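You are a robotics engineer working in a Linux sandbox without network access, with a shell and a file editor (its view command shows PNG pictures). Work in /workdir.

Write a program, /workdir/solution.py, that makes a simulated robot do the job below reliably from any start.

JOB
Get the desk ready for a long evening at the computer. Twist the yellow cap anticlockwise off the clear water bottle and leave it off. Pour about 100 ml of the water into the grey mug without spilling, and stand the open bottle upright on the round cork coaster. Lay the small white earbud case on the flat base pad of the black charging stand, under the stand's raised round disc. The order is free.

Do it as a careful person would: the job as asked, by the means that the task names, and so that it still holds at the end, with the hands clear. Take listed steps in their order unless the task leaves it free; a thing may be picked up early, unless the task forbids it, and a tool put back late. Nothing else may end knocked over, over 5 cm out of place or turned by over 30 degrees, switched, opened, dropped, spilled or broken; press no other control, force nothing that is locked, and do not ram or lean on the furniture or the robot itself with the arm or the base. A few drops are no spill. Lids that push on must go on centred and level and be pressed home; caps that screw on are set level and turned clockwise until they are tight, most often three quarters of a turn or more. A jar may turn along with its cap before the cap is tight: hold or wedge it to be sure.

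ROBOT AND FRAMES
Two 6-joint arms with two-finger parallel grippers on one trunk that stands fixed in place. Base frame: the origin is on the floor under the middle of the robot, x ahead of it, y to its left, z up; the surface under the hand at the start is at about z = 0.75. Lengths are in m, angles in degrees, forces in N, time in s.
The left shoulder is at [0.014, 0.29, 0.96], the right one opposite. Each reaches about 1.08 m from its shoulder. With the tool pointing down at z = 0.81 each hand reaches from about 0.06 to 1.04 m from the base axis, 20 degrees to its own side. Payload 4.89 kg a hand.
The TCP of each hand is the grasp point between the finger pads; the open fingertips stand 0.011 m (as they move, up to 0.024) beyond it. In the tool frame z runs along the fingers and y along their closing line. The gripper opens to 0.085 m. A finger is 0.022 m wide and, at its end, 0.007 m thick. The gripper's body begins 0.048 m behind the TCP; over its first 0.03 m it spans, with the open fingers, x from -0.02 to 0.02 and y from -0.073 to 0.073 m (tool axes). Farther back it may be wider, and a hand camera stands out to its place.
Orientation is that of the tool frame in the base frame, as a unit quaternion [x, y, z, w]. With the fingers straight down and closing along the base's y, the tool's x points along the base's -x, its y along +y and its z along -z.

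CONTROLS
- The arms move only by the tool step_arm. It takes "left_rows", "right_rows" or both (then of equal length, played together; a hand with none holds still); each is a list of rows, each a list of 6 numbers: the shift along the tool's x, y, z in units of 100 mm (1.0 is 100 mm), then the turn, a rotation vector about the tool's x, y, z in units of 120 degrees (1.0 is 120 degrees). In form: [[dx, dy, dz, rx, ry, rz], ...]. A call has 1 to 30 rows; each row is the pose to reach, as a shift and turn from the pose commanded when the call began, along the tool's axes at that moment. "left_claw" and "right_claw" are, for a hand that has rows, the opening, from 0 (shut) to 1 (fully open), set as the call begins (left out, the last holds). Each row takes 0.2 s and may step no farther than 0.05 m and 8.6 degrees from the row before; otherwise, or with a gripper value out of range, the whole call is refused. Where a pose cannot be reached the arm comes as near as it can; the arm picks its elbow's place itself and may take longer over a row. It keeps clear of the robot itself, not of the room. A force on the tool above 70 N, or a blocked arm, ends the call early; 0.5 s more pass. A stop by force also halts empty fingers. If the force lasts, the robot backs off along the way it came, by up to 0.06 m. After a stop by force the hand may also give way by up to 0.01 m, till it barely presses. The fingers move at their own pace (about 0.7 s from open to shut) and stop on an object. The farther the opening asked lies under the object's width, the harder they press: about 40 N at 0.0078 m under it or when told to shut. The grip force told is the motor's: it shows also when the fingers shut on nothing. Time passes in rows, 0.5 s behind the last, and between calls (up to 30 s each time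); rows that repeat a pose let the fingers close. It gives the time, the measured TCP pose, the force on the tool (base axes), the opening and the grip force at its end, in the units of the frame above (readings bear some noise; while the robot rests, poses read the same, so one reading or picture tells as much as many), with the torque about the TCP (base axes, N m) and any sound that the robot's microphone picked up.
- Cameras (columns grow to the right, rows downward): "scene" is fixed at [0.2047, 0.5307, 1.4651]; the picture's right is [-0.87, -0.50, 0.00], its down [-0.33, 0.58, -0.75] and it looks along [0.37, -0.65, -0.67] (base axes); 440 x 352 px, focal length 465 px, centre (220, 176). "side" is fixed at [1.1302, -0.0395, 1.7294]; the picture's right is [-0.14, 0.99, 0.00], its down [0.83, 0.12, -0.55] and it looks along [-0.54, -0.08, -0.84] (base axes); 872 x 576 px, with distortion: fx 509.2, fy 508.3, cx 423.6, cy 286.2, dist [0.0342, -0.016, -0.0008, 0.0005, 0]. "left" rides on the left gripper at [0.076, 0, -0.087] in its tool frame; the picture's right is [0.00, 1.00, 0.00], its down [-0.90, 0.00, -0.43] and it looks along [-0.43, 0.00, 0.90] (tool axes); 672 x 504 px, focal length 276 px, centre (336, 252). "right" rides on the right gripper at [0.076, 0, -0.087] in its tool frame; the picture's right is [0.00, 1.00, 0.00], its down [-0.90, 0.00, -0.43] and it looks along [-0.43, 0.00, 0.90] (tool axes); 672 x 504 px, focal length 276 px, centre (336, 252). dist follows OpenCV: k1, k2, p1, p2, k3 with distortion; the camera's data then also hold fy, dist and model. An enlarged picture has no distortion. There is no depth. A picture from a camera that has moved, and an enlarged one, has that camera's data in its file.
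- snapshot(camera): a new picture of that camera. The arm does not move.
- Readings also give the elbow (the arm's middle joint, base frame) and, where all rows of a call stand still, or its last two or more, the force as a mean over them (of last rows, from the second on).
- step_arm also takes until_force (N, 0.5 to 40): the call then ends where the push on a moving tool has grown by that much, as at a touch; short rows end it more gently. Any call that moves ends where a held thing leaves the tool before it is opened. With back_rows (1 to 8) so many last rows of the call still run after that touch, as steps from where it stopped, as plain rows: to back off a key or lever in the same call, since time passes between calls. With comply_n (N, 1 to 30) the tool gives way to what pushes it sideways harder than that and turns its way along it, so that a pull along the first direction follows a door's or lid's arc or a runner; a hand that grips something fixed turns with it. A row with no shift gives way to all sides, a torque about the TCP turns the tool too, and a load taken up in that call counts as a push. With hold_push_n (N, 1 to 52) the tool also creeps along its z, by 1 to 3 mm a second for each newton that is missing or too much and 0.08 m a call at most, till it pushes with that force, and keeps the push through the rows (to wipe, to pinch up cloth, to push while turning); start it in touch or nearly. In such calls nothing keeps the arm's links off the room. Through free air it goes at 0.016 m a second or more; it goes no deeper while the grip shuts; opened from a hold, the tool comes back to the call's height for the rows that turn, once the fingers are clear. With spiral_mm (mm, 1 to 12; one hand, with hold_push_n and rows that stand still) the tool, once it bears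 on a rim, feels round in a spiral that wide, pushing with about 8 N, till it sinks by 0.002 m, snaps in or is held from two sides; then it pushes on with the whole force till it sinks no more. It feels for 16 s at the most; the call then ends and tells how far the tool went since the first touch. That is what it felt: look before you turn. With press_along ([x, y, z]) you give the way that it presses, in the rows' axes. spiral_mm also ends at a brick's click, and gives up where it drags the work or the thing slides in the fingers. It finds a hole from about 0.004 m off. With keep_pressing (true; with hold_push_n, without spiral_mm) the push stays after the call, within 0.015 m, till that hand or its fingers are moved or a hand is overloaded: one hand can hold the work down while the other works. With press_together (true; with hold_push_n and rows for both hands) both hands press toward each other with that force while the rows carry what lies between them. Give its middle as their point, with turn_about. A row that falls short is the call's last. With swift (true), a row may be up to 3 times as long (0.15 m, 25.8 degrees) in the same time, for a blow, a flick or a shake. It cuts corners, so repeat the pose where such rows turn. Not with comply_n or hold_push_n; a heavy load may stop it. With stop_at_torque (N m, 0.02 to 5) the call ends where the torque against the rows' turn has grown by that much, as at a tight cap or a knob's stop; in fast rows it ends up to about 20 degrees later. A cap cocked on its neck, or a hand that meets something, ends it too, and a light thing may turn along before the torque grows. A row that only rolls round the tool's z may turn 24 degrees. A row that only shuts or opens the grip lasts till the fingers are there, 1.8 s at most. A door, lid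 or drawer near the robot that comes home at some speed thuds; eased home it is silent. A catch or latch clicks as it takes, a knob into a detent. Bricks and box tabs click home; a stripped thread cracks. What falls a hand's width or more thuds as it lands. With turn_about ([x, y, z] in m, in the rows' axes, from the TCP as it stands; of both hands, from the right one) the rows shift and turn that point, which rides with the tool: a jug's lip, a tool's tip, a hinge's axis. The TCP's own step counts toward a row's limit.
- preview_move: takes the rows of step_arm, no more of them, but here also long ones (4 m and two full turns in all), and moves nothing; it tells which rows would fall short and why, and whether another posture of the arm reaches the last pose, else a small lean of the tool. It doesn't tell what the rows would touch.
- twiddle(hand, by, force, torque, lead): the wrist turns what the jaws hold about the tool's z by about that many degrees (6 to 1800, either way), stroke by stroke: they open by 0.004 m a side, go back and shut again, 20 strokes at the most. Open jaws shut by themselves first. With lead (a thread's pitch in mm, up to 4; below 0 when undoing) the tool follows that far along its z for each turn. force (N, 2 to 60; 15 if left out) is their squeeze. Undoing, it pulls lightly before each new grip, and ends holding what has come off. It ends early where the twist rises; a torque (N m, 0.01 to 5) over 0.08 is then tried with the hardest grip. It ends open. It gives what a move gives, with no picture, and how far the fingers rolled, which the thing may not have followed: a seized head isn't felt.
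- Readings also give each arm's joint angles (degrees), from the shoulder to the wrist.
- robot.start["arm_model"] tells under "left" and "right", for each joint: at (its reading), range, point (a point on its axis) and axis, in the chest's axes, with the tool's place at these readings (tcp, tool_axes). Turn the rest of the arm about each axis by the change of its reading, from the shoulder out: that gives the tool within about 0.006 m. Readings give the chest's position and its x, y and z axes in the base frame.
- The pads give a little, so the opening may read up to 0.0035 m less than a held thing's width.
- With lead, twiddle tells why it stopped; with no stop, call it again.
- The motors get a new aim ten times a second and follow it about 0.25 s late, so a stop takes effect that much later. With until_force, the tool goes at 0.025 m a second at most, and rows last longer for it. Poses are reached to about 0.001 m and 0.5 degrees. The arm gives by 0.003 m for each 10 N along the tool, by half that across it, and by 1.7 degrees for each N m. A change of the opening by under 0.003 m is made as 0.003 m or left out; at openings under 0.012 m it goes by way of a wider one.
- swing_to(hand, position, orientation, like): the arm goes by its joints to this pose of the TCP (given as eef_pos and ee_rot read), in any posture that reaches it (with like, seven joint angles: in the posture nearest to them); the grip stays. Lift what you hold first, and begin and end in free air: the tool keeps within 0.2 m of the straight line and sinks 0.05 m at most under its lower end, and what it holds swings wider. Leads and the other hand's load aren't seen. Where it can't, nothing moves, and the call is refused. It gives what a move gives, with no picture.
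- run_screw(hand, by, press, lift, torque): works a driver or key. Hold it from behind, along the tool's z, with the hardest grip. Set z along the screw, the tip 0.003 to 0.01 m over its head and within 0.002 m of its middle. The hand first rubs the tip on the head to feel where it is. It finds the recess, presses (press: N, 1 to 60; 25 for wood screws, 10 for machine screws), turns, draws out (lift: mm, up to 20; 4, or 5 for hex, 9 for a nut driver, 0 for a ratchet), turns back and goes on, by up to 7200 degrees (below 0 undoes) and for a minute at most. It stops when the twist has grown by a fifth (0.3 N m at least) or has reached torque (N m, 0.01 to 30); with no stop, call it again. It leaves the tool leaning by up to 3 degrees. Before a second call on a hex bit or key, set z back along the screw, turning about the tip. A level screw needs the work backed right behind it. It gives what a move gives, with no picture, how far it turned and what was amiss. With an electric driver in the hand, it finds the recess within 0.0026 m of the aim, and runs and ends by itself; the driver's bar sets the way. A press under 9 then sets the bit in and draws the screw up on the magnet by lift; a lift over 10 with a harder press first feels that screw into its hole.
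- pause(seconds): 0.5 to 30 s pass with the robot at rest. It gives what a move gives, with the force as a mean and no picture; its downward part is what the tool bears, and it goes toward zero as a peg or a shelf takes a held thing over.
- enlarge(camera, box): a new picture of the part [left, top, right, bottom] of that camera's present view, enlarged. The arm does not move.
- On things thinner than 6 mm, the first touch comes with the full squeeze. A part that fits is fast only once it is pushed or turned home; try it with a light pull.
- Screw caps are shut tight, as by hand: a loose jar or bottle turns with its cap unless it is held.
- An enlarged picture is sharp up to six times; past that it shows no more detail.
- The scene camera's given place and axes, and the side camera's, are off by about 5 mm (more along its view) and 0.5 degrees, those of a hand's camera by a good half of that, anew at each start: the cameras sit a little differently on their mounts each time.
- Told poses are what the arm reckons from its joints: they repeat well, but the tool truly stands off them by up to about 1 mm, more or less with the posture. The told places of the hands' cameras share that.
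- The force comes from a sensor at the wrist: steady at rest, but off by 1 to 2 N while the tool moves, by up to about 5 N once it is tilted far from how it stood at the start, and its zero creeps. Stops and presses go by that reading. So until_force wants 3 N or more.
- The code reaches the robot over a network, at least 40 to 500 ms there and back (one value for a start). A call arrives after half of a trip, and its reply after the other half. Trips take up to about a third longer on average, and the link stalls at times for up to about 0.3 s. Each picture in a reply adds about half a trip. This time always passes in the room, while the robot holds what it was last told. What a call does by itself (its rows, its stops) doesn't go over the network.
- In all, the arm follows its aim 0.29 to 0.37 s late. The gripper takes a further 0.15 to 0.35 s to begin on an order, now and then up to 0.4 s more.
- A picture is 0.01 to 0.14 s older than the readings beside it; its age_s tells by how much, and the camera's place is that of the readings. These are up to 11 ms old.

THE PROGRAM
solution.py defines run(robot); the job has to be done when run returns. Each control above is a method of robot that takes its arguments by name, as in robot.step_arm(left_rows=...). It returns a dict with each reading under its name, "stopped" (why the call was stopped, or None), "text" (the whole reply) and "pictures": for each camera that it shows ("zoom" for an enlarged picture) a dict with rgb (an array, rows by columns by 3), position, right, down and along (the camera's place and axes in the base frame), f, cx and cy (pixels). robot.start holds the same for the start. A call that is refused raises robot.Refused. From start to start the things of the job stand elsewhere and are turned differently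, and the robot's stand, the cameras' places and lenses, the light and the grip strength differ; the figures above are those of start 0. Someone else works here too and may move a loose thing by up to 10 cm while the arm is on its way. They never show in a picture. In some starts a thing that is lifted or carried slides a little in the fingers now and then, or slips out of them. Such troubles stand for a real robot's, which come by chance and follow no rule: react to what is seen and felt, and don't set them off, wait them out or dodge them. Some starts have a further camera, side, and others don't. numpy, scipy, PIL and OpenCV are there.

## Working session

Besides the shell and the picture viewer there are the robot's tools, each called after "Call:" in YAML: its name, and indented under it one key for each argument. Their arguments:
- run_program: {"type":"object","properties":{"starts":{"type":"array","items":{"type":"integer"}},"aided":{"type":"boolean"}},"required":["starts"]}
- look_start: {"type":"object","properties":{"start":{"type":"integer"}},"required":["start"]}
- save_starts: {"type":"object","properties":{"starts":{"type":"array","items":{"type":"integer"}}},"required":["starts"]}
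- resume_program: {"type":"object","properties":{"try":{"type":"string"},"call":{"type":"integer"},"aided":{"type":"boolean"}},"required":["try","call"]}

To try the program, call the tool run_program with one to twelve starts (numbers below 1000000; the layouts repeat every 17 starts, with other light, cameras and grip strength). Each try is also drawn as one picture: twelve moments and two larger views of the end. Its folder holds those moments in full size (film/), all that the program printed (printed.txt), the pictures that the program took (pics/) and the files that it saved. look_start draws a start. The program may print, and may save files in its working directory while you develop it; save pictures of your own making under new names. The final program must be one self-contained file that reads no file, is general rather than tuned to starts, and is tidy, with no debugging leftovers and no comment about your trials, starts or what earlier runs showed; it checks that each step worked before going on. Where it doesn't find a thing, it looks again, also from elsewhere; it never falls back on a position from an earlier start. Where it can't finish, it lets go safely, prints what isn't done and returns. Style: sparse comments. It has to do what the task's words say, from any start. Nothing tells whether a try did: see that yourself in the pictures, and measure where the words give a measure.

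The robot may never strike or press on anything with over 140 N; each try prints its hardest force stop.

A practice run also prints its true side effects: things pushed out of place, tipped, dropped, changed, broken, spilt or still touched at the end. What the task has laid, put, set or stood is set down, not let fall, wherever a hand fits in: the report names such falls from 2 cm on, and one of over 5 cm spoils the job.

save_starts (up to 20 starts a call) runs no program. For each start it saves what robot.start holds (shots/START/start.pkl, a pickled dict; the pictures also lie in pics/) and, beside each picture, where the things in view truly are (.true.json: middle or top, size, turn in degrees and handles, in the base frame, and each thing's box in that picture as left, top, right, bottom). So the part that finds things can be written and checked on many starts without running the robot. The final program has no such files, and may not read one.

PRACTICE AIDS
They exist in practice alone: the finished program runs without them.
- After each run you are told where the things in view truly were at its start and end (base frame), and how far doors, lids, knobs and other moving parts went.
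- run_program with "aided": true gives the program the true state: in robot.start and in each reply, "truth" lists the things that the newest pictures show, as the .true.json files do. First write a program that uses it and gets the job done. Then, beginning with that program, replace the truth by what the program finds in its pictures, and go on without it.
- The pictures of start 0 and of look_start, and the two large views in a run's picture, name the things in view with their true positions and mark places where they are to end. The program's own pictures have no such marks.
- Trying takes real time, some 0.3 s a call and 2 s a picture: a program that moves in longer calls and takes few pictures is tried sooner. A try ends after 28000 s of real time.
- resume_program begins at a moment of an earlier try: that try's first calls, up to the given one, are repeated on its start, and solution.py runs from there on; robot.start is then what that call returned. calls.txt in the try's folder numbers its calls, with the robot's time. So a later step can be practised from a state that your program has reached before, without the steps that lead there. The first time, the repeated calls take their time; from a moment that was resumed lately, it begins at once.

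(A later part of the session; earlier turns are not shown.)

```bash
cd /workdir && cat tmp/ed.py && cat tmp/t34.py && cat tmp/t35.py && cat tmp/t31.py
```

```text
def edit(name, *pairs):
    p=f'/workdir/dev/{name}.py'; s=open(p).read()
    for a,b in pairs:
        assert s.count(a)==1,(a,s.count(a))
        s=s.replace(a,b)
    open(p,'w').write(s)
import sys,warnings,glob,pickle; sys.path.insert(0,'/workdir/tmp'); warnings.simplefilter('ignore')
from u import load
exec(open('/workdir/solution.py').read())
R='/workdir/runs/048_start137'
pics=[load(f) for f in sorted(glob.glob(R+'/pics/*_right.png'))[:6]]
m,t=calibrate(pics),desk_tint(pics[1:]); V=[View(p,m,t) for p in pics[1:]]; c,fr=clutter_map(V)
class Rb:
    Refused=Exception; start=pickle.load(open('/workdir/shots/1/start.pkl','rb'))
job=Job(Rb()); d=job.desk; d.set_clutter(c); d.front=fr
for n in ('bottle','mug','coaster','case'): d.places[n]=candidates(V,n)[0][:3]; d.claim(n)
d.places['stand']=np.array([0.997,-0.074,11]); d.claim('stand'); d.places['bottle']=np.array([0.634,-0.092,0]); d.places['mug']=np.r_[(np.array([0.612,-0.293,0])-0.019*heading(54))[:2],0]; d.handle=54
l,r=job.left,job.right
l.flip=-1; l.pose=np.array([0.6343,-0.0923,0.84,-32.4+2,0,0]); l.width=0.06; l.load=bottle_spheres(RING_HELD)
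for y in range(-100,70):
    s=l.solve(np.r_[l.pose[:3],y,0,0])
    if s is not None and abs(s[0][0]-32.4)<0.3: print('left yaw',y,s[0].round(1)); best=y
l.pose[3]=min((y for y in range(-100,70,5) if l.solve(np.r_[l.pose[:3],y,0,0]) is not None),key=lambda y: np.abs(l.solve(np.r_[l.pose[:3],y,0,0])[0][:3]-[32.4,44.3,101.5]).sum()); print(l.pose)
r.pose=np.array([0.6349,-0.092,1.0126,169.5,90,180]); r.position=r.pose[:3]; r.width=0.0313; r.load=CAP_LOAD
print('front',fr,'start room',r.room([r.pose]),r.room([r.pose],('arm',)))
S=d.free_spots(r.position,KEEP_OFF); print(len(S))
im=np.dstack([d.clutter*120]*3).astype(np.uint8); im=cv2.resize(im,None,fx=3,fy=3,interpolation=0)
px=lambda p:(int((p[1]-MAP_AREA[2])/MAP_STEP*3),int((p[0]-MAP_AREA[0])/MAP_STEP*3))
first=None
for k,p in enumerate(S):
    end=np.r_[at(p,CAP_GRIP_H),r.radial(p),90,180]
    a=r.room([end],('top',),r.width+0.02,NO_LOAD)[0]>0.015; b=a and r.route(shifted(end,0.035*UP)) is not None
    if b and first is None: first=k; print('first good',k,p)
    cv2.circle(im,px(p),5 if k<120 else 2,(0,255,0) if b else (0,255,255) if a else (0,0,255),-1)
for n,p in d.places.items(): cv2.putText(im,n,px(p),0,0.5,(255,255,255))
for s in l.bodies([l.pose])[0]: cv2.circle(im,px(s),int(s[3]/MAP_STEP*3),(255,100,0))
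cv2.imwrite('/workdir/tmp/a.png',im)
import sys,warnings,glob,pickle,os,json; sys.path.insert(0,'/workdir/tmp'); warnings.simplefilter('ignore')
from u import load
exec(open('/workdir/solution.py').read())
def layout(n):
    T={}
    for s in (n,n+17):
      for f in glob.glob(f'/workdir/shots/{s}/pics/*.true.json'):
        d=json.load(open(f)); d=d['things'] if isinstance(d,dict) else d
        for t in d: T[t['name']+('_top' if 'top' in t else '')]=t
    m=T['mug']
    return dict(bottle=np.r_[T['water bottle']['centre'][:2],0],mug=np.r_[(np.array(m['centre'])-0.019*heading(m['yaw']))[:2],0],coaster=np.r_[T['coaster_top']['top'][:2],0],case=np.r_[T['earbud case']['centre'][:2],0])
def views(R):
    pics=[load(f) for f in sorted(glob.glob(R+'/pics/*_right.png'))[:6]]
    c=R+'/cal2.pkl'
    if not os.path.exists(c): pickle.dump((calibrate(pics),desk_tint(pics[1:])),open(c,'wb'))
    m,t=pickle.load(open(c,'rb')); return [View(p,m,t) for p in pics[1:]]
RUNS=[R for k in ('023','024','029','048') for R in sorted(glob.glob(f'/workdir/runs/{k}_start*'))]
if __name__=='__main__':
  for R in RUNS[int(sys.argv[1])::2]:
    n=int(R.split('start')[1]); L=layout(n%17); V=views(R); s=f'{n} L{n%17}'
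    for name in L:
        C=candidates(V,name); k=[apart(c,L[name])<0.035 for c in C]
        if not k or not k[0] or name=='case':
            s+=f' | {name} '+' '.join(f"{'*' if ok else ''}{c[3]:.1f}"+(f"/{sum(bool(case_shows(v,c,'case')) for v in V)}" if name=='case' else '') for c,ok in list(zip(C,k))[:4])
    print(s,flush=True)
import sys,warnings; sys.path.insert(0,'/workdir/tmp'); warnings.simplefilter('ignore')
from t6 import *
def last(R):
    pics=[load(f) for f in sorted(glob.glob(R+'/pics/*_right.png'))[:6]]
    m,t=calibrate(pics),desk_tint(pics[1:])
    for f in sorted(glob.glob(R+'/pics/*zoom.png'))[::-1]:
        p=load(f); b=View(dict(p,rgb=p['rgb'][:1,:1]),m); h,w=p['rgb'].shape[:2]
        d=b.ray(np.array([w/2,h/2])); near=b.eye+d*(DESK+MUG_H-b.eye[2])/d[2]
        if not 24<np.degrees(np.arccos(-d[2]/np.linalg.norm(d)))<32: continue
        v=View(p,m,t); g=measure(v,'mug',near,0.06)
        if g is not None and water_in(v,g): return strip(v,g)
rows=[]; Rs=sorted(glob.glob(f'/workdir/runs/{sys.argv[1]}_start*'))
for R in Rs:
    s=last(R)
    if s is None: print('none',R); continue
    cv2.putText(s,R.split('start')[1],(280,385),0,0.8,(0,120,0),2)
    rows.append(cv2.resize(s[:500],(300,416)))
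while len(rows)%6: rows.append(rows[0]*0)
cv2.imwrite('/workdir/tmp/a.png',np.vstack([np.hstack(rows[i:i+6]) for i in range(0,len(rows),6)]))
cv2.imwrite('/workdir/tmp/b.png',mont([sorted(glob.glob(R+'/film/*.png'))[-1] for R in Rs],4,440,[R.split('start')[1] for R in Rs]))
```

```bash
cd /workdir && sed -n 285,410p dev/p3_job.py
```

```text
                if abs(arm.grip(0) - BOTTLE_GRIP) < 0.006:
                    self.ring, arm.load = RING_HELD, bottle_spheres(RING_HELD)
                    return
                arm.grip(OPEN)
            arm.follow(line([arm.pose] + stages[:k][::-1]))
            self.rest_right()
            arm.travel(LEFT_REST[-1])
        raise Stuck('the bottle could not be gripped')

    def twist_cap_off(self, bottle):
        arm = self.right
        height = self.desk.ground(bottle) + CAP_TOP - CAP_H + CAP_GRIP_H
        pose = np.r_[at(bottle, height), arm.radial(bottle) - 60, 90, 180]
        if arm.solve(shifted(pose, 0.05 * UP + 0.01 * heading(arm.radial(bottle)))) is None:
            self.rest_right()
            self.stand_aside(at(bottle) - 0.2 * heading(arm.radial(bottle)))
            raise Stuck('the cap was out of reach')
        arm.grip(0.052)
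        arm.travel(shifted(pose, 0.05 * UP))
        if not arm.feel(pose, 6, 0.005):
            for _ in range(3):
                reply = arm.note(self.robot.twiddle(hand='right', by=-900, force=30, torque=2, lead=-3))
                log(reply['stopped'], reply['text'][-250:], arm.angles, arm.width)  # dbg
                if 'come off' in reply['text']:
                    break
            arm.pose = np.r_[arm.position, arm.angles[0] - arm.angles[6], 90, 180]
            if abs(arm.width - 2 * CAP_R) < 0.004:
                arm.grip(0)
                if not arm.feel(shifted(arm.pose, 0.025 * UP), 10, 0.005):
                    arm.load, self.eye.capped = CAP_LOAD, False
                    return self.put_aside('cap', CAP_GRIP_H, 90)
        arm.grip(0.052)
        arm.move(shifted(arm.pose, 0.05 * UP))

    def uncap(self):
        for tries_left in (3, 2, 1, 0):
            self.right.grip(OPEN)
            bottle = self.find('bottle')
            self.eye.capped = cap_is_on(self.eye.last, bottle)
            if not self.eye.capped:
                return
            if tries_left:
                self.twist_cap_off(bottle)
        raise Stuck('the cap did not come off')

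    def plan_pour(self, mug):
        """Chooses from where to pour, and from where the camera sees into the mug meanwhile."""
        arm, options, plans = self.left, [], []
        for yaw, side, lift in product(range(-110, 40, 6), (1, -1), (0, 0.035)):
            poses = pour_poses((mug, yaw, side, lift), self.ring, ALL_TILTS)
            room = arm.room(poses, ('arm',))
            cost = 1e-4 * abs(yaw - arm.radial(mug)) + 0.1 * lift + 0.002 * (side < 0)
            if room.min() > 0.004:
                options.append((room.min() + np.minimum(room, 0.03).mean() - cost, (mug, yaw, side, lift), poses))
        for score, pouring, poses in sorted(options, key=lambda option: -option[0]):
            way = arm.route(poses[0], margin=0.012)
            here, arm.pose = arm.pose, poses[0]
            watch = way and self.eye.viewpoint('mug', mug, (28,), pouring[1] + 90 * pouring[2], [arm.bodies(poses)])
            arm.pose = here
            if watch is not None:
                far = np.linalg.norm(watch[:3] - at(mug, MUG_H))
                plans.append((score - 0.15 * max(corner[2] for corner in way) - 0.1 * far, pouring, watch))
            if len(plans) == 16:
                break
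        if not plans:
            raise Stuck('there is no room to pour')
        log('pour plan', max(plans, key=lambda plan: plan[0]))  # dbg
        return max(plans, key=lambda plan: plan[0])[1:]

    def tilt(self, goal, turn):
        arm = self.left
        now = abs(arm.pose[5])
        tilts = np.linspace(now, goal, math.ceil(abs(goal - now) / turn) + 1)[1:]
        arm.follow(pour_poses(self.pouring, self.aimed, tilts))

    def aim_lip(self):
        """Looks where the neck is and makes up for a slide; false if the bottle has to be gripped anew."""
        arm = self.left
        view = self.eye.zoom(arm.position + arm.axes @ self.ring, 0.07)
        ring = view and ring_in_hand(view, arm.position, arm.axes)
        if ring is None:
            return False
        if np.linalg.norm(ring - self.aimed) < 0.007:
            return True
        tilt = abs(arm.pose[5]) - 4
        self.tilt(tilt, 4)
        self.ring, arm.load = ring, bottle_spheres(ring)
        log('slid', ring, self.slide(), arm.room(pour_poses(self.pouring, ring, ALL_TILTS)))  # dbg
        if arm.room(pour_poses(self.pouring, ring, ALL_TILTS)).min() < -0.003:
            return False
        self.aimed = ring
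        arm.move(pour_poses(self.pouring, ring, [tilt])[0], 0.007)
        return self.slide() < MOST_SLIDE

    def read_mug(self, mug):
        """Updates what has been poured; false if the mug or its water isn't seen as expected."""
        seen = self.eye.glance('mug', mug)
        if seen is None or apart(seen, mug) > 0.006:
            return False
        water = water_in(self.eye.last, seen)
        log('water', self.left.tilted(), water, self.left.pose[5])  # dbg
        if water is not None:
            self.poured = water
        return water is not None

    def lift_bottle(self):
        if self.desk.places.pop('bottle', None) is not None:
            self.left.move(shifted(self.left.pose, CARRY_H * UP), 0.01)

    def carry(self, goal):
        self.lift_bottle()
        self.left.travel(goal, margin=0.012, step=0.02)
        if not self.holds_bottle():
            raise Stuck('the bottle slipped')

    def next_tilt(self):
        """The tilt at which most of the missing water will have run out, if it is running already."""
        tilt = self.left.tilted()
        self.steepest = max(self.steepest, tilt)
        holds = np.interp(tilt, HOLDS_TILT, HOLDS_ML) - min(50, 0.7 * (WANTED_ML - self.poured))
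        return max(np.interp(holds, HOLDS_ML[::-1], HOLDS_TILT[::-1]), tilt + 0.2, self.steepest - 1.5)

    def pour(self):
        """Pours in steps, reading the mug after each. Ends early if the bottle has to be gripped anew."""
        arm = self.left
        for _ in range(3):
```

```bash
cd /workdir && cat dev/p0_base.py dev/p2_motion.py
```

```text
"""Open the water bottle, pour 100 ml into the mug, stand the bottle on the coaster
and lay the earbud case on the charging stand.

The left hand holds the bottle. The right hand does the rest, and its camera does the looking.
"""
import math
from contextlib import suppress
from itertools import product, zip_longest

import cv2
import numpy as np
from scipy.optimize import least_squares
from scipy.spatial.distance import cdist
from scipy.spatial.transform import Rotation

DESK = 0.75
UP = np.array([0.0, 0.0, 1.0])

# Sizes of the things; heights count from their feet.
BOTTLE_R, BOTTLE_H, NECK_R, RING_H = 0.032, 0.213, 0.012, 0.2005
CAP_R, CAP_H, CAP_TOP = 0.016, 0.013, 0.216
MUG_R, MUG_H, MUG_FLOOR, MUG_BORE = 0.039, 0.095, 0.006, (0.0335, 0.0355)
COASTER_R, COASTER_H = 0.05, 0.006
CASE_L, CASE_W, CASE_H, SEAM_DEPTHS = 0.058, 0.044, 0.026, (0.0087, 0.0157)
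PAD_H = 0.017
# The stand's white watch charger, from the middle of the pad, with x towards the stem.
PUCK, PUCK_R = np.array([0.013, -0.0415, 0.0826]), 0.014


class Stuck(Exception):
    pass


# ---------------------------------------------------------------- geometry

def unit(v):
    return np.asarray(v, float) / np.linalg.norm(v)


def heading(deg):
    a = np.radians(deg)
    return np.stack([np.cos(a), np.sin(a), 0 * a], -1)


def bearing(v):
    return math.degrees(math.atan2(v[1], v[0]))


def wrap(deg, period=360):
    return (deg + period / 2) % period - period / 2


def spin(deg):
    return np.column_stack([heading(deg), heading(deg + 90), UP])


def at(xy, height=0.0):
    return np.array([xy[0], xy[1], DESK + height])


def apart(a, b):
    return math.hypot(a[0] - b[0], a[1] - b[1])


def aim(yaw, dip, roll=0.0):
    """Tool axes with the fingers along yaw, dip degrees below level; at roll 0 the camera is on top."""
    z = heading(yaw) * math.cos(math.radians(dip)) - UP * math.sin(math.radians(dip))
    y = heading(yaw - 90)
    return np.column_stack([np.cross(y, z), y, z]) @ spin(roll)


def rounded(length, width, corner, n):
    """Points and outward normals round a rectangle with round corners."""
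    a = np.linspace(0, 90, 8)
    signs = ((1, 1), (-1, 1), (-1, -1), (1, -1))
    edge = np.vstack([heading(a + 90 * k) * corner + [sx * (length / 2 - corner), sy * (width / 2 - corner), 0]
                      for k, (sx, sy) in enumerate(signs)])
    normal = np.vstack([heading(a + 90 * k) for k in range(4)])
    edge, normal = np.vstack([edge, edge[:1]]), np.vstack([normal, normal[:1]])
    s = np.r_[0, np.cumsum(np.linalg.norm(np.diff(edge, axis=0), axis=1) + 1e-9)]
    t = np.linspace(0, s[-1], n, endpoint=False)
    return tuple(np.column_stack([np.interp(t, s, c) for c in part.T]) for part in (edge, normal))


def circle(radius, n):
    normal = heading(np.arange(n) * 360 / n)
    return normal * radius, normal



# ---------------------------------------------------------------- keeping clear

class Desk:
    """Where things stand. Bodies are tested against them as rows of spheres (x, y, z, radius)."""
    SIZES = {'bottle': (BOTTLE_R + 0.002, CAP_TOP), 'cap': (CAP_R + 0.002, CAP_H), 'mug': (MUG_R + 0.001, MUG_H),
             'coaster': (COASTER_R, COASTER_H), 'case': (0.034, CASE_H)}

    def __init__(self):
        self.places = {}
        self.handle = None
        self.clutter, self.front, self.layers = None, None, []

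    def set_clutter(self, clutter):
        """Takes things lying about to be no higher than they are wide, but for the lamp's broad foot on the left."""
        def wide(cells, grown):
            small, large = (cv2.getStructuringElement(cv2.MORPH_ELLIPSE, (n, n)) for n in (cells, grown))
            return cv2.dilate(cv2.erode(clutter.astype(np.uint8), small), large) & clutter

        left = grid(*MAP_AREA, MAP_STEP)[..., 1] > 0.2
        layers = ((0.013, wide(1, 1)), (0.026, wide(5, 9)), (0.042, wide(9, 17)), (0.42, wide(31, 11) & left))
        self.clutter = clutter
        self.layers = [(height, cv2.distanceTransform(1 - cells, cv2.DIST_L2, 5) * MAP_STEP - MAP_STEP / 2)
                       for height, cells in layers]

    def claim(self, name):
        """Takes a known thing's footprint out of the clutter."""
        place = self.places[name]
        u, v, _ = np.moveaxis(np.abs((grid(*MAP_AREA, MAP_STEP) - at(place)) @ spin(place[2])), -1, 0)
        if name == 'case':
            own = (u < CASE_L / 2 + 0.009) & (v < CASE_W / 2 + 0.009)
        else:
            own = np.hypot(u, v) < {'bottle': 0.05, 'coaster': 0.065}.get(name, 0.095)
        self.set_clutter(large_parts(self.clutter & ~own, 12) > 0)

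    def ground(self, place):
        return COASTER_H * ('coaster' in self.places and apart(place, self.places['coaster']) < COASTER_R)

    def posts(self, skip):
        posts = [(*p[:2], *self.SIZES[name]) for name, p in self.places.items() if name not in (*skip, 'stand')]
        if 'stand' in self.places and 'stand' not in skip:
            stand = self.places['stand']
            posts += [(*(at(stand) + spin(stand[2]) @ [0.013, y, 0])[:2], 0.048, 0.165) for y in (-0.03, 0, 0.03)]
        if 'mug' in self.places and 'mug' not in skip:
            mug = at(self.places['mug'])
            if self.handle is None:
                posts.append((*mug[:2], 0.078, 0.084))
            else:
                posts += [(*(mug + r * heading(self.handle))[:2], 0.013, h) for r, h in ((0.05, 0.085), (0.066, 0.08))]
        return posts

    def room(self, spheres, skip=()):
        x, y, height, radius = (spheres - [0, 0, DESK, 0]).reshape(-1, 4).T
        gaps = [np.hypot(np.maximum(x - 0.16, 0), np.maximum(height - 0.05, 0))]
        if 'top' not in skip:
            gaps.append(height)
        if 'stand' in self.places and 'stand' not in skip:
            gaps.append(self.places['stand'][0] - x)
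        for px, py, r, h in self.posts(skip):
            gaps.append(np.hypot(np.maximum(np.hypot(x - px, y - py) - r, 0), np.maximum(height - h, 0)))
        if 'clutter' not in skip:
            for h, distance in self.layers:
                gaps.append(np.hypot(on_map(distance, x, y), np.maximum(height - h, 0)))
        return (np.min(gaps, axis=0) - radius).reshape(spheres.shape[:-1])

    def free_spots(self, near, keep_off=()):
        """Places on the bare desk top, roomy and near ones first."""
        spots = grid(*WORK_AREA, 0.02).reshape(-1, 3)
        room = self.room(np.c_[spots, np.zeros(len(spots))], ('top',))
        room = np.minimum(room, spots[:, 0] - self.front - 0.02)
        for name, distance in keep_off:
            if name in self.places:
                room = np.minimum(room, np.linalg.norm(spots - at(self.places[name]), axis=1) - distance)
        score = np.minimum(room, 0.07) - 0.12 * np.linalg.norm(spots - at(near), axis=1)
        return [spots[k] for k in np.argsort(-score) if room[k] > 0.035]


def gripper_spheres(width):
    tip = np.interp(width, [0.03, 0.058, 0.085], [0.0235, 0.02, 0.014])
    y = width / 2
    span = min(y + 0.04, 0.075)
    finger = [(x, y + 0.0035, tip - z, 0.004) for x in (-0.007, 0.007) for z in (0.004, 0.012, 0.02, 0.03)]
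    finger += [(0, y + 0.012, -0.022, 0.014), (0, span - 0.019, -0.042, 0.019), (0, span - 0.021, -0.065, 0.022),
               (0, 0.02, -0.07, 0.022), (0, 0.03, -0.095, 0.03)]
    body = [(0.083, 0, -0.095, 0.018), (0.055, 0, -0.1, 0.018), (-0.04, 0, -0.098, 0.024),
            (0, 0, -0.12, 0.04), (0, 0, -0.15, 0.043), (0, 0, -0.18, 0.043), (0, 0, -0.21, 0.045)]
    return np.vstack([finger, np.array(finger) * [1, -1, 1, 1], body])


def bottle_spheres(ring):
    """The bottle with its neck ring at this place of the left tool's frame, and room under its foot for a slide."""
    sizes = [(h, 0.032) for h in (0.032, 0.055, 0.08, 0.105, 0.125)] + [(0.155, 0.025), (0.18, 0.018), (0.2, 0.017)]
    foot = [(h, y, z, 0.008) for y, z, _ in circle(0.025, 8)[0] for h in (-0.017, -0.004, 0.008)]
    spheres = np.array([(h, 0, 0, r) for h, r in sizes] + foot)
    axes = np.array([unit(ring), [0, 1, 0], np.cross(unit(ring), [0, 1, 0])])
    return np.c_[(spheres[:, :3] - [RING_H, 0, 0]) @ axes + ring, spheres[:, 3]]


# ---------------------------------------------------------------- arms
# A pose is (x, y, z, yaw, dip, roll), the angles as aim() takes them.

UPPER, FORE, OFFSET, WRIST, HAND = 0.425, 0.392, 0.134, 0.1, 0.242
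SHOULDER = np.array([0.06, -0.42, 0.96])
LIMITS = np.array([[-150, 150], [-80, 105], [14, 155], [-60, 265], [-150, 150], [-176, 176]])
OPEN = 0.085
NO_LOAD = np.zeros((0, 4))


def reach(position, axes, flip):
    """Joint angles and link spheres of the right arm at a tool pose; None where it is out of reach."""
    z = axes[:, 2]
    centre = position - HAND * z - SHOULDER
    radius = math.hypot(*centre[:2])
    if radius <= OFFSET:
        return None
    pan = bearing(centre) - math.degrees(math.asin(OFFSET / radius))
    out, side = heading(pan), heading(pan + 90)
    bend = flip * math.acos(np.clip(z @ side, -1, 1))
    pitch = math.atan2(-flip * z @ out, -flip * z[2])
    link = out * math.cos(pitch) - UP * math.sin(pitch)
    far, high = (centre - WRIST * link) @ out, (centre - WRIST * link)[2]
    cosine = (far ** 2 + high ** 2 - UPPER ** 2 - FORE ** 2) / (2 * UPPER * FORE)
    if abs(cosine) > 1:
        return None
    elbow = math.acos(cosine)
    lift = math.atan2(far, high) - math.atan2(FORE * math.sin(elbow), UPPER + FORE * cosine)
    roll = math.atan2(axes[:, 1] @ link, -axes[:, 0] @ link)
    joints = np.r_[pan, np.degrees([lift, elbow, lift + elbow - pitch, bend, roll])]
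    joints[3] = wrap(joints[3] - 104) + 104
    if (joints < LIMITS[:, 0]).any() or (joints > LIMITS[:, 1]).any():
        return None
    knee, wrist = UPPER * (out * math.sin(lift) + UP * math.cos(lift)), out * far + UP * high
    points = np.vstack([np.linspace(0, knee, 5) + 0.138 * side, np.linspace(knee, wrist, 8),
                        wrist + np.outer([-0.02, 0.02, 0.05, 0.085, 0.125], side),
                        centre - np.outer([0.125, 0.07, 0.035, 0], link), centre - 0.02 * z])
    return joints, np.c_[points + SHOULDER, [0.065] * 6 + [0.05] * 7 + [0.06] * 3 + [0.05] * 7]


def line(corners, step=0.025, turn=7.0):
    """Poses along straight lines through the corners, without the first."""
    poses = []
    for a, b in zip(corners, corners[1:]):
        count = math.ceil(max(np.linalg.norm((b - a)[:3]) / step, np.abs((b - a)[3:]).sum() / turn) - 1e-6)
        poses += [a + (b - a) * (k + 1) / count for k in range(count)]
    return poses or [corners[-1]]


def shifted(pose, shift):
    return pose + np.r_[shift, 0, 0, 0]


class Arm:
    def __init__(self, robot, desk, side):
        self.robot, self.desk, self.side = robot, desk, side
        self.mirror = np.array([1, -1 if side == 'left' else 1, 1])
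        self.flip, self.load, self.other = 1, NO_LOAD, None
        self.note(robot.start)
        yaw = wrap(bearing(self.axes[:, 1]) - 90)
        self.pose = np.r_[self.position, (yaw - 180, 90, 0) if side == 'left' else (yaw, 90, 180)]

    def note(self, reply):
        self.position = np.array(reply[self.side + '_eef_pos'])
        self.axes = Rotation.from_quat(reply[self.side + '_ee_rot']).as_matrix()
        self.width = reply[self.side + '_width']
        self.force = np.array(reply[self.side + '_contact_force'])  # dbg
        self.angles = reply[self.side + '_joint angles']
        return reply

    def tilted(self):
        """The measured angle between the tool's x and the vertical."""
        return math.degrees(math.atan2(math.hypot(*self.axes[:2, 0]), self.axes[2, 0]))

    def radial(self, point):
        return bearing(np.asarray(point)[:2] - (SHOULDER * self.mirror)[:2])

    def solve(self, pose, flip=None):
        return reach(pose[:3] * self.mirror, aim(*pose[3:]) * np.outer(self.mirror, self.mirror), flip or self.flip)

    def bodies(self, poses, width=None, load=None):
        """The arm's spheres at each pose; None if one is out of reach."""
        hand = np.vstack([gripper_spheres(width or self.width), self.load if load is None else load])
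        bodies = []
        for pose in poses:
            solved = self.solve(pose)
            if solved is None:
                return None
            bodies.append(np.vstack([np.c_[hand[:, :3] @ aim(*pose[3:]).T + pose[:3], hand[:, 3]],
                                     solved[1] * np.r_[self.mirror, 1]]))
        return np.array(bodies)

    def room(self, poses, skip=(), width=None, load=None, avoid=()):
        """Clearance at each pose from the things, the other arm and the spheres to avoid."""
        bodies = self.bodies(poses, width, load)
        if bodies is None:
            return np.full(len(poses), -1.0)
        room = self.desk.room(bodies, skip)
        for spheres in (*avoid, None if 'arm' in skip else self.other.bodies([self.other.pose])):
            if spheres is not None:
                room = np.minimum(room, between(bodies, spheres) - 0.01)
        return room.min(1)

    def route(self, goal, skip=(), margin=0.02):
        """The lowest and straightest clear way to the goal, as corners; None if there is none."""
        start = self.pose
        if self.room([goal], skip)[0] <= 0:
            return None
        aside = heading(bearing(goal - start) + 90)
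        climb = 6 if len(self.load) else 2
        ways = [(0, [start, goal]), (math.inf, [start, np.r_[goal[:2], start[2], goal[3:]], goal])]
        for lift in (0, 0.015, 0.03, 0.05, 0.07, 0.1, 0.14, 0.19, 0.25, 0.32, 0.4):
            a, b = (np.r_[p[:2], max(start[2], goal[2]) + lift, p[3:]] for p in (start, goal))
            for swerve in (0, 0.05, -0.05, 0.1, -0.1, 0.17, -0.17):
                ways.append((climb * lift + abs(swerve), [start, a, shifted((a + b) / 2, swerve * aside), b, goal]))
        for _, corners in sorted(ways, key=lambda way: way[0]):
            poses = np.array([start] + line(corners))
            room = self.room(poses, skip)
            need = [room[k] + 0.15 * np.linalg.norm((poses - poses[k])[:, :3], axis=1) for k in (0, -1)]
            if room.min() > -0.5 and (room > np.minimum(np.minimum(*need), margin) - 0.001).all():
                return corners
        return None

    def travel(self, goal, skip=(), margin=0.02, step=0.035):
        corners = self.route(goal, skip, margin)
        if corners is None:
            raise Stuck(f'no clear way for the {self.side} hand')
        self.follow(line(corners, step))

    def move(self, goal, step=0.02):
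        self.follow(line([self.pose, goal], step))

    def follow(self, poses, **options):
        """Goes through the poses. With until_force, tells whether something was touched."""
        for k in range(0, len(poses), 29):
            part = poses[k:k + 29]
            rows = [np.r_[self.axes.T @ (p[:3] - self.position) * 10,
                          Rotation.from_matrix(self.axes.T @ aim(*p[3:])).as_rotvec(degrees=True) / 120].tolist()
                    for p in part + part[-1:]]
            reply = self.note(self.robot.step_arm(**{self.side + '_rows': rows}, **options))
            misses = [np.linalg.norm(p[:3] - self.position) + 0.05 * np.linalg.norm(aim(*p[3:]) - self.axes)
                      for p in [self.pose] + part]
            if reply['stopped'] or misses[-1] > 0.01:
                self.pose = np.r_[self.position, ([self.pose] + part)[int(np.argmin(misses))][3:]]
                log('stopped', self.side, reply['stopped'], self.pose, part[-1], self.force, self.width)  # dbg
                if options and 'force' in (reply['stopped'] or ''):
                    return True
                raise Stuck(f"the {self.side} hand stopped: {reply['stopped'] or 'it fell short'}")
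            self.pose = part[-1]
        return False

    def feel(self, goal, force=4.0, step=0.002):
        """Moves gently to the goal; true if a touch, felt twice at the same place, ends the move."""
        last = None
        for _ in range(6):
            if not self.follow(line([self.pose, goal], step), until_force=force):
                return False
            if last is not None and np.linalg.norm(self.position - last) < 0.0015:
                break
            last = self.position
        return True

    def grip(self, width):
        order = {self.side + '_rows': [[0.0] * 6], self.side + '_claw': min(width / OPEN, 1.0)}
        self.note(self.robot.step_arm(**order))
        return self.width

    def rest(self, seconds):
        self.note(self.robot.pause(seconds=seconds))

    def swing(self, goal, flip):
        joints = self.solve(goal, flip)[0].tolist()
        self.note(self.robot.swing_to(hand=self.side, position=goal[:3].tolist(), like=joints[:2] + [0.0] + joints[2:],
                                      orientation=Rotation.from_matrix(aim(*goal[3:])).as_quat().tolist()))
        self.pose, self.flip = goal, 1 if self.angles[5] > 0 else -1


def between(these, those):
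    """For each of these spheres, the gap to the nearest of those."""
    a, b = these.reshape(-1, 4), those.reshape(-1, 4)
    return ((cdist(a[:, :3], b[:, :3]) - b[:, 3]).min(1) - a[:, 3]).reshape(these.shape[:-1])
```

```bash
cd /workdir && cat dev/p1_vision.py
```

```text
# ---------------------------------------------------------------- pictures

EYE = np.array([0.076, 0.0, -0.087])
EYE_AXES = np.array([[0, 1, 0], [-0.9017, 0, -0.4323], [-0.4323, 0, 0.9017]]).T
FRAME, FOCAL = (672, 504), 275.8
# The hand's own fingers and body in its camera's picture.
OWN_HAND = np.array([[0, 385], [140, 350], [195, 288], [255, 288], [245, 370], [245, 430], [427, 430],
                     [427, 370], [417, 288], [477, 288], [532, 350], [672, 385], [672, 504], [0, 504]])


class View:
    def __init__(self, picture, mount=np.zeros(6), tint=np.ones(3)):
        axes = np.column_stack([picture[k] for k in ('right', 'down', 'along')])
        self.eye = picture['position'] + axes @ mount[:3]
        self.axes = axes @ Rotation.from_rotvec(mount[3:]).as_matrix()
        self.f = picture['f']
        self.centre = np.array([picture['cx'], picture['cy']]) - 0.5
        self.rgb = picture['rgb'].astype(np.float32) / tint.astype(np.float32)
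        self.seen = np.ones(self.rgb.shape[:2], np.float32)
        hand = (OWN_HAND - np.array(FRAME) / 2) * self.f / FOCAL + self.centre
        cv2.fillPoly(self.seen, [hand.astype(np.int32)], 0)
        self.channels = {}

    def pixel(self, points):
        c = (np.asarray(points) - self.eye) @ self.axes
        return c[..., :2] / np.maximum(c[..., 2:], 1e-3) * self.f + self.centre

    def ray(self, pixels):
        u = (np.asarray(pixels) - self.centre) / self.f
        return np.concatenate([u, np.ones_like(u[..., :1])], -1) @ self.axes.T

    def channel(self, name):
        if name not in self.channels:
            r, g, b = cv2.split(cv2.GaussianBlur(self.rgb, (0, 0), 0.7) + 8)
            top, low = np.maximum(np.maximum(r, g), b), np.minimum(np.minimum(r, g), b)
            hue = (g - b) / np.maximum(r - b, 4)
            self.channels[name] = {
                'light': lambda: np.log((r + g + b) / 3),
                'white': lambda: np.clip(2 * low - top, 0, 255) / 128,
                'yellow': lambda: np.clip((np.minimum(r, g) - b) / top * 3 - 0.4, 0, 1) * np.clip(hue * 8 - 4.9, 0, 1),
                'cork': lambda: np.clip((r - b) / 70, 0, 1),
                'blue': lambda: np.log(b / r),
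            }[name]().astype(np.float32)
        return self.channels[name]

    def read(self, image, pixels):
        """Values of an image at rows by columns of pixels; NaN where they are not seen."""
        image = self.channel(image) if isinstance(image, str) else image
        u = pixels.astype(np.float32)
        values = cv2.remap(image, u, None, cv2.INTER_LINEAR)
        values[cv2.remap(self.seen, u, None, cv2.INTER_LINEAR) < 0.99] = np.nan
        return values

    def sample(self, image, points):
        return self.read(image, self.pixel(points))


def grid(x0, x1, y0, y1, step, height=0.0):
    x, y = np.meshgrid(np.arange(x0, x1, step), np.arange(y0, y1, step), indexing='ij')
    return np.stack([x, y, np.full_like(x, DESK + height)], -1)


def desk_tint(pictures):
    """Colour cast of the camera, taking the dark desk top as grey."""
    points = grid(0.5, 0.9, -0.4, 0.3, 0.005)
    views = [View(p) for p in pictures]
    colours = np.vstack([v.sample(v.rgb, points).reshape(-1, 3) for v in views])
    colours = colours[np.isfinite(colours[:, 0]) & (colours.min(1) > 20)]
    return np.median(colours / colours.mean(1, keepdims=True), axis=0)


def calibrate(pictures):
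    """How the hand's camera sits on its mount, from features seen in several pictures."""
    sift = cv2.SIFT_create(contrastThreshold=0.012)
    found = []
    for p in pictures:
        grey = (np.sqrt(cv2.cvtColor(p['rgb'], cv2.COLOR_RGB2GRAY) / 255) * 255).astype(np.uint8)
        points, codes = sift.detectAndCompute(grey, View(p).seen.astype(np.uint8))
        found.append((np.array([k.pt for k in points]) - 0.25, codes))
    pairs = []
    for i in range(len(pictures)):
        for j in range(i):
            if min(len(found[i][0]), len(found[j][0])) < 2:
                continue
            matches = cv2.BFMatcher().knnMatch(found[i][1], found[j][1], k=2)
            good = [(m.queryIdx, m.trainIdx) for m, n in matches if m.distance < 0.8 * n.distance]
            if good:
                a, b = np.array(good).T
                pairs.append((i, j, found[i][0][a], found[j][0][b]))
    bare = [dict(p, rgb=p['rgb'][:1, :1]) for p in pictures]

    def meet(mount):
        views = [View(p, mount) for p in bare]
        gaps, heights = [], []
        for i, j, a, b in pairs:
            ra, rb, base = views[i].ray(a), views[j].ray(b), views[j].eye - views[i].eye
            n = np.cross(ra, rb)
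            nn = (n * n).sum(1) + 1e-12
            gaps.append(n @ base / np.sqrt(nn))
            heights.append(views[i].eye[2] + ra[:, 2] * (np.cross(base, rb) * n).sum(1) / nn - DESK)
        return np.concatenate(gaps), np.concatenate(heights)

    mount = np.zeros(6)
    if not pairs:
        return mount
    spread = np.array([0.003, 0.003, 0.006] + [math.radians(0.3)] * 3)
    for gate, level in ((0.012, None), (0.003, None), (0.002, 0.006), (0.002, 0.003)):
        gaps, heights = meet(mount)
        use = (np.abs(gaps) < gate) & (heights > -0.03) & (heights < 0.25)
        if use.sum() < 40:
            return np.zeros(6)
        flat = np.zeros_like(use)
        if level:
            tries = np.arange(-0.022, 0.022, 0.0005)
            top = max(tries, key=lambda h: (use & (np.abs(heights - h) < 0.0015)).sum())
            flat = use & (np.abs(heights - top) < level)

        def misfit(x):
            gaps, heights = meet(x * spread)
            # The camera's height shows only against the desk top; till then it is held.
            return np.r_[gaps[use] / 0.0008, heights[flat] / 0.002, x, 0 if level else 1000 * EYE_AXES[2] @ x[:3]]

        mount = least_squares(misfit, mount / spread, loss='soft_l1', diff_step=1e-3, x_scale=1.0).x * spread
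    return mount


def search(view, channel, outline, height, inside, outside, area, yaws, step, hidden):
    """Places (score, x, y, yaw) where the channel falls across the outline, at all but a few hidden points."""
    points = grid(*area, step, height)
    flat = view.sample(channel, points)
    rows, cols = flat.shape
    pad = int((np.abs(outline[0]).max() * 1.5 + outside) / step) + 2
    flat = np.pad(flat, pad, constant_values=np.nan)

    def moved(offset):
        i, j = pad + np.round(offset[:2] / step).astype(int)
        return flat[i:i + rows, j:j + cols]

    scores = []
    for yaw in yaws:
        edge, normal = (part @ spin(yaw).T for part in outline)
        steps = np.nan_to_num([moved(p - inside * n) - moved(p + outside * n) for p, n in zip(edge, normal)])
        scores.append(np.sort(steps, axis=0)[hidden:hidden + 6].mean(0))
    best, turn = np.max(scores, axis=0), np.argmax(scores, axis=0)
    places = []
    for _ in range(3):
        i, j = np.unravel_index(best.argmax(), best.shape)
        places.append((best[i, j], *points[i, j, :2], yaws[turn[i, j]]))
        best[np.linalg.norm(points - points[i, j], axis=-1) < 0.03] = -1
    return places


def fit_edges(view, parts, place, span=0.005, turns=False):
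    """Refines a place (x, y, yaw). Each part is (channel, points, outward directions, tangents).

    Returns the place and the share of the points that lie on an edge falling outwards."""
    points, outward, tangent = (np.vstack([part[k] for part in parts]) for k in (1, 2, 3))
    owner = np.concatenate([[k] * len(part[1]) for k, part in enumerate(parts)])
    scale = view.f / np.linalg.norm(at(place, points[:, 2].mean()) - view.eye)
    x = np.r_[place, 0.0]
    free = np.array([1, 1, turns, 1], bool)

    def pixels(x, shift=0):
        return view.pixel((points + outward * x[3] + shift) @ spin(x[2]).T + at(x))

    for width in (span, span / 2, span / 3):
        here = pixels(x)
        normal = (pixels(x, tangent * 1e-4) - here)[:, ::-1] * [1, -1]
        normal /= np.linalg.norm(normal, axis=1, keepdims=True) + 1e-12
        normal *= np.sign(((pixels(x, outward * 1e-4) - here) * normal).sum(1, keepdims=True))
        offsets = np.linspace(-1, 1, 41) * max(width * scale, 2.5)
        lines = here[:, None] + offsets[None, :, None] * normal[:, None]
        values = np.zeros(lines.shape[:2], np.float32)
        for k, part in enumerate(parts):
            values[owner == k] = view.read(part[0], lines[owner == k])
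        fall = np.nan_to_num(values[:, :-4] - values[:, 4:])
        target = lines[np.arange(len(lines)), fall.argmax(1) + 2]
        strong = fall.max(1) > 0.012
        if strong.sum() < 8:
            return np.asarray(place, float), 0.0

        def misfit(change):
            y = x.copy()
            y[free] += change
            return np.r_[(((pixels(y) - target) * normal).sum(1) / scale)[strong], y[3]] * 1000

        fit = least_squares(misfit, np.zeros(free.sum()), loss='cauchy', f_scale=0.6,
                            x_scale=np.array([0.001, 0.001, 1, 0.001])[free])
        x[free] += fit.x
    close = (np.abs(fit.fun[:-1]) < max(1.0, 700 / scale)).sum() / len(points)
    return x[:3], close if abs(x[3]) < 0.003 else 0.0


def level_part(channel, outline, height):
    return channel, outline[0] + height * UP, outline[1], np.cross(UP, outline[1])


# channel, outline, height, inner and outer margin, least contrast
LOOKS = {
    'bottle': ('yellow', lambda n: circle(CAP_R, n), CAP_TOP - 0.004, 0.006, 0.014, 0.3),
    'neck': ('yellow', lambda n: circle(CAP_R, n), RING_H, 0.001, 0.006, 0.1),
    'mug': ('light', lambda n: circle(MUG_R - 0.0005, n), MUG_H - 0.001, 0.002, 0.005, 0.15),
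    'coaster': ('cork', lambda n: circle(COASTER_R, n), COASTER_H - 0.001, 0.006, 0.006, 0.3),
    'case': ('white', lambda n: rounded(CASE_L - 0.001, CASE_W - 0.001, 0.012, n), CASE_H - 0.003, 0.005, 0.009, 0.4),
    'case on edge': ('white', lambda n: rounded(CASE_L - 0.001, CASE_H, 0.005, n), CASE_W - 0.012, 0.005, 0.009, 0.4),
    'puck': ('white', lambda n: circle(PUCK_R, n), PAD_H + PUCK[2], 0.009, 0.012, 0.4),
}
STANCES = ('case', 'case on edge')
WORK_AREA = (0.34, 1.14, -0.7, 0.6)


def spot(view, name, near=None, radius=0.15):
    """Candidates (score, x, y, yaw) for a thing in one view, the best first."""
    channel, outline, height, inside, outside, least = LOOKS[name]
    area = WORK_AREA if near is None else (near[0] - radius, near[0] + radius, near[1] - radius, near[1] + radius)
    yaws = range(-90, 90, 15) if name in STANCES else (0,)
    places = search(view, channel, outline(16), height, inside, outside, area, yaws,
                    0.002 if near is None else 0.0015, 6 if name == 'coaster' else 2)
    return [p for p in places if p[0] > least]


def candidates(views, name):
    """Places (x, y, yaw, score) where views agree on a thing, the likeliest first."""
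    found = np.array([p for view in views for p in spot(view, name)]).reshape(-1, 4)
    places = []
    while len(found):
        close = cdist(found[:, 1:3], found[:, 1:3]) < 0.015
        chosen = close[(close @ found[:, 0]).argmax()]
        group, found = found[chosen], found[~chosen]
        places.append(np.r_[np.median(group[:, 1:3], axis=0), group[group[:, 0].argmax(), 3], group[:, 0].sum()])
    return places


def measure(view, name, near, radius):
    """The exact place (x, y, yaw) of a thing in a close view, or None."""
    channel, outline, height = LOOKS[name][:3]
    edge, normal = outline(64)
    for _, *place in spot(view, name, near, radius) + [(0, *near[:2], 0)] * (name == 'neck'):
        if name == 'bottle':
            # On the camera's side, the cap's outline is its lower edge.
            height = np.where(normal @ (view.eye - at(place)) > 0, RING_H - 0.0025, CAP_TOP - 0.0015)[:, None]
        place, share = fit_edges(view, [level_part(channel, (edge, normal), height)], place,
                                 0.008 if name == 'bottle' else 0.005, name in STANCES)
        if name == 'mug' and np.mean(view.sample('cork', [at(place, height) + circle(0.008, 12)[0]]) > 0.6) > 0.5:
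            continue
        if name in STANCES and not case_shows(view, place, name):
            continue
        if name == 'case on edge' and lid_side(view, place) is None:
            continue
        if share > (0.4 if name == 'coaster' else 0.55):
            return place
    return None


def case_shows(view, place, stance):
    """Whether the case's top shows at this place: white, and crossed by no sharp edge."""
    edge, normal = rounded(CASE_L, CASE_W, 0.012, 100)
    if stance == 'case':
        top = np.array([(edge - 0.006 * normal) * k + CASE_H * UP for k in (1, 0.5)])
    else:
        top = np.array([np.linspace([-0.018, y, CASE_W], [0.018, y, CASE_W], 28) for y in (-0.008, 0.008)])
    turned = spin(place[2]).T
    light, white = (np.nan_to_num(view.sample(name, at(place, -0.001) + top @ turned)) for name in ('light', 'white'))
    desk = np.nanmedian(np.r_[view.sample('white', [at(place) + (edge + 0.025 * normal) @ turned])[0], 0.4])
    return np.abs(light[:, 2:] - light[:, :-2]).max() < 0.4 and np.median(white) > desk + 0.35


def lid_comes_first(view, edge, across, along):
    """Whether the thin lid lies between this edge of the case and its dark seam; None if no seam shows."""
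    steps = np.arange(-0.006, 0.027, 0.00025)
    points = edge + steps[:, None, None] * across + np.linspace(-0.009, 0.009, 11)[:, None] * along
    light = np.median(np.nan_to_num(view.sample('light', points)), axis=1).astype(np.float32)
    offsets = steps - steps[np.argmax(light[6:54] - light[:48]) + 3]
    dips = cv2.morphologyEx(light[:, None], cv2.MORPH_BLACKHAT, np.ones((21, 1), np.uint8))[:, 0]
    dips[(offsets < 0.006) | (offsets > 0.02)] = 0
    log('seam', offsets[dips.argmax()], dips.max())  # dbg
    seam = offsets[dips.argmax()]
    return bool(seam < CASE_H / 2) if dips.max() > 0.25 and np.abs(seam - SEAM_DEPTHS).min() < 0.002 else None


def lid_side(view, place):
    """The bearing that the lid of a case on its edge faces; None if unclear."""
    far = place[2] + math.copysign(90, heading(place[2] + 90) @ (at(place) - view.eye))
    edge = at(place, CASE_W - 0.002) + heading(far) * CASE_H / 2
    first = lid_comes_first(view, edge, -heading(far), heading(place[2]))
    return None if first is None else far + 180 * (not first)


def lid_is_down(view, foot, yaw):
    """For a case lying flat with the middle of its underside at foot; None if it doesn't show so."""
    near = yaw + math.copysign(90, heading(yaw + 90) @ (view.eye - foot))
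    return lid_comes_first(view, foot + 0.002 * UP + heading(near) * (CASE_W / 2 - 0.001), UP, heading(yaw))


def pale_body(view, near, height, gap=1):
    """The middle of a pale body of about the case's size, or None. Dark gaps under so many millimetres are bridged."""
    points = grid(near[0] - 0.095, near[0] + 0.095, near[1] - 0.09, near[1] + 0.09, 0.001, height)
    light = view.sample('light', points)
    pale = (np.nan_to_num(light) > np.nanpercentile(light, [50, 98]).mean()).astype(np.uint8)
    for step, size in ((cv2.MORPH_CLOSE, gap), (cv2.MORPH_OPEN, 13)):
        pale = cv2.morphologyEx(pale, step, np.ones((size, size), np.uint8))
    count, labels = cv2.connectedComponents(pale)
    for k in range(1, count):
        body = labels == k
        if 0.9 < body.sum() * 1e-6 / (CASE_L * CASE_W) < 2 and np.median(light[body]) > np.nanmedian(light) + 0.5:
            return points[body].mean(0)
    return None


def cap_is_on(view, bottle):
    top = at(bottle, CAP_TOP - 0.002) + [circle(r, 12)[0] for r in (0.002, 0.004, 0.006)]
    log('cap top', np.nanmedian(view.sample('yellow', top)))  # dbg
    return np.nanmedian(view.sample('yellow', top)) > 0.5


def ring_in_hand(view, position, axes):
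    """Where the yellow ring on the bottle's neck is in the left tool's frame; None if it doesn't show."""
    middles = np.array(list(product(np.arange(0.055, 0.13, 0.001), [0], np.arange(-0.06, 0.06, 0.001))))
    across = np.cross(middles, [0, 1, 0]) / np.linalg.norm(middles, axis=1, keepdims=True)
    rim = np.stack([c * across + [0, s, 0] for c, s, _ in circle(1, 24)[0]], 1)
    on, outside, inside = (np.nan_to_num(view.sample('yellow', position + (middles[:, None] + r * rim) @ axes.T))
                           for r in (0.015, 0.023, 0.003))
    score = (on - outside - inside).mean(1)
    log('ring', middles[score.argmax()], score.max())  # dbg
    return middles[score > 0.9 * score.max()].mean(0) if score.max() > 0.25 else None


def puck_part(middle):
    facing = aim(180, -30)
    ring, out = (part @ facing.T for part in circle(PUCK_R, 28))
    return 'white', ring + middle + PAD_H * UP, out, np.cross(facing[:, 2], out)


def stand_parts():
    edge, normal = rounded(0.093, 0.111, 0.02, 140)
    front = normal[:, 0] < -0.45
    stem = np.linspace([0.04, 0, PAD_H + 0.004], [0.04, 0, PAD_H + 0.05], 10)
    side = np.tile([0.0, 1, 0], (10, 1))
    return [level_part('light', (edge[front] + [0.0135, 0, 0], normal[front]), PAD_H - 0.001), puck_part(PUCK),
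            ('light', np.vstack([stem + 0.0042 * side, stem - 0.0042 * side]), np.vstack([-side, side]),
             np.tile(UP, (20, 1)))]


def measure_stand(view, near):
    """The pad's place (x, y, yaw): its white puck gives a first fix, the base's black front the turn."""
    parts = stand_parts()
    _, edge, normal, _ = parts[0]
    stem = np.linspace([0.04, 0, PAD_H + 0.008], [0.04, 0, PAD_H + 0.05], 12)
    dark = np.vstack([edge - 0.007 * UP, stem])
    light = np.vstack([edge - 0.005 * normal, stem + [0, 0.009, 0]])

    def contrast(place):
        values = view.sample('light', np.array([light, dark]) @ spin(place[2]).T + at(place))
        return np.clip(np.nan_to_num(values[0] - values[1]), -1, 0.7).mean()

    for _, *puck in spot(view, 'puck', near):
        puck, roundness = fit_edges(view, [puck_part(PUCK * UP)], puck, 0.015)
        place = max((np.r_[(at(puck) - spin(yaw) @ PUCK)[:2], yaw] for yaw in range(-60, 61, 2)), key=contrast)
        fitted, share = fit_edges(view, parts, place, turns=True)
        log('stand', roundness, contrast(place), share, place, fitted)  # dbg
        if roundness > 0.6 and contrast(place) > 0.35 and share > 0.65:
            return fitted
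    return None


def handle_bearing(views, mug):
    """Direction of the mug's handle: a pale bar beside the rim in every view. None if unclear."""
    yaws = np.arange(0, 360, 3)
    radii = np.linspace(0.046, 0.068, 8)
    height = np.interp(radii, [0.046, 0.056, 0.068], [0.078, 0.077, 0.067])
    bar = at(mug) + heading(yaws)[:, None] * radii[:, None] + height[:, None] * UP
    side = heading(yaws + 90)[:, None] * 0.013
    scores = []
    for view in views:
        middle, left, right = (view.sample('light', bar + k * side) for k in (0, 1, -1))
        scores.append(np.clip(np.nan_to_num(middle - np.maximum(left, right)), -0.1, 0.3).mean(1))
    score = np.mean(scores, axis=0)
    best = yaws[score.argmax()]
    rival = score[np.abs(wrap(yaws - best)) > 25].max()
    return float(best) if score.max() > max(rival, 0) + 0.04 else None


MAP_AREA, MAP_STEP = (0.3, 1.15, -0.75, 0.7), 0.004


def on_map(image, x, y):
    i, j = (np.clip(np.round((v - low) / MAP_STEP).astype(int), 0, size - 1)
            for v, low, size in zip((x, y), MAP_AREA[::2], image.shape))
    return image[i, j]


def bareness(view):
    """1 where a picture shows plain dark desk top, 0 elsewhere."""
    light = view.channel('light')
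    smooth = cv2.GaussianBlur(light, (0, 0), 1.0)
    edges = cv2.morphologyEx(smooth, cv2.MORPH_GRADIENT, np.ones((3, 3), np.uint8))
    usual = np.nanmedian(view.sample('light', grid(0.5, 0.9, -0.4, 0.3, 0.01)))
    around = cv2.medianBlur(np.clip(light * 40, 0, 255).astype(np.uint8), 61) / 40
    rgb = cv2.GaussianBlur(view.rgb, (0, 0), 1.2)
    colour = np.ptp(rgb, axis=2) / (rgb.max(2) + 20)
    plain = (edges < 0.2) & (colour < 0.12) & (np.abs(smooth - around) < 0.4) & (np.abs(around - usual - 0.15) < 0.65)
    return large_parts(cv2.morphologyEx(plain.astype(np.uint8), cv2.MORPH_OPEN, np.ones((3, 3), np.uint8)), 4000)


def large_parts(mask, least):
    _, labels, stats, _ = cv2.connectedComponentsWithStats(mask.astype(np.uint8), connectivity=4)
    return ((stats[labels, cv2.CC_STAT_AREA] >= least) & (labels > 0)).astype(np.float32)


def clutter_map(views):
    """Cells of the desk that most views don't show as bare, and the x of the desk's front edge."""
    cells = grid(*MAP_AREA, MAP_STEP, 0.003)
    bare = np.array([view.sample(bareness(view), cells) for view in views])
    taken = (bare > 0.5).sum(0) <= 0.35 * np.isfinite(bare).sum(0)
    front = int(np.argmax(taken.mean(1) < 0.4))
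    taken[:front + 2] = False
    return large_parts(taken, 12) > 0, cells[front, 0, 0]


def water_wall(view, mug):
    """Heights on the mug's far inner wall, and its blueness there."""
    heights = np.arange(-0.004, 0.075, 0.00025)
    radii = np.interp(heights, [MUG_FLOOR, MUG_H], MUG_BORE)
    around = heading(bearing(at(mug) - view.eye) + np.linspace(-40, 40, 41))
    wall = at(mug) + around * radii[:, None, None] + heights[:, None, None] * UP
    sight = view.eye - wall
    mouth = wall + sight * ((MUG_H - heights)[:, None] / sight[..., 2])[..., None] - at(mug, MUG_H)
    blue = np.where(np.linalg.norm(mouth, axis=-1) < MUG_BORE[1] - 0.001, view.sample('blue', wall), np.nan)
    return heights, blue


def water_in(view, mug):
    """Millilitres in the mug, from the line where the bluish water meets the cream wall; None if unclear."""
    heights, blue = water_wall(view, mug)
    rows = np.isfinite(blue).sum(1) > 10
    # Tea stains are narrow brown lines; the closing wipes them out.
    filled = np.nan_to_num(blue, nan=-9).astype(np.float32)
    clean = cv2.morphologyEx(filled, cv2.MORPH_CLOSE, np.ones((25, 1), np.uint8))
    heights, blue = heights[rows], np.nanmedian(np.where(np.isfinite(blue), clean, np.nan)[rows], axis=1)
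    if len(blue) < 100:
        return None
    band = np.convolve(blue, np.ones(10) / 10, 'valid')
    fall = band[:-12] - band[12:]
    if fall.max() < 0.02:
        return None
    depth = max(heights[fall.argmax() + 10] - MUG_FLOOR, 0)
    return math.pi * np.interp(depth / 2, [0, MUG_H - MUG_FLOOR], MUG_BORE) ** 2 * depth * 1e6
```

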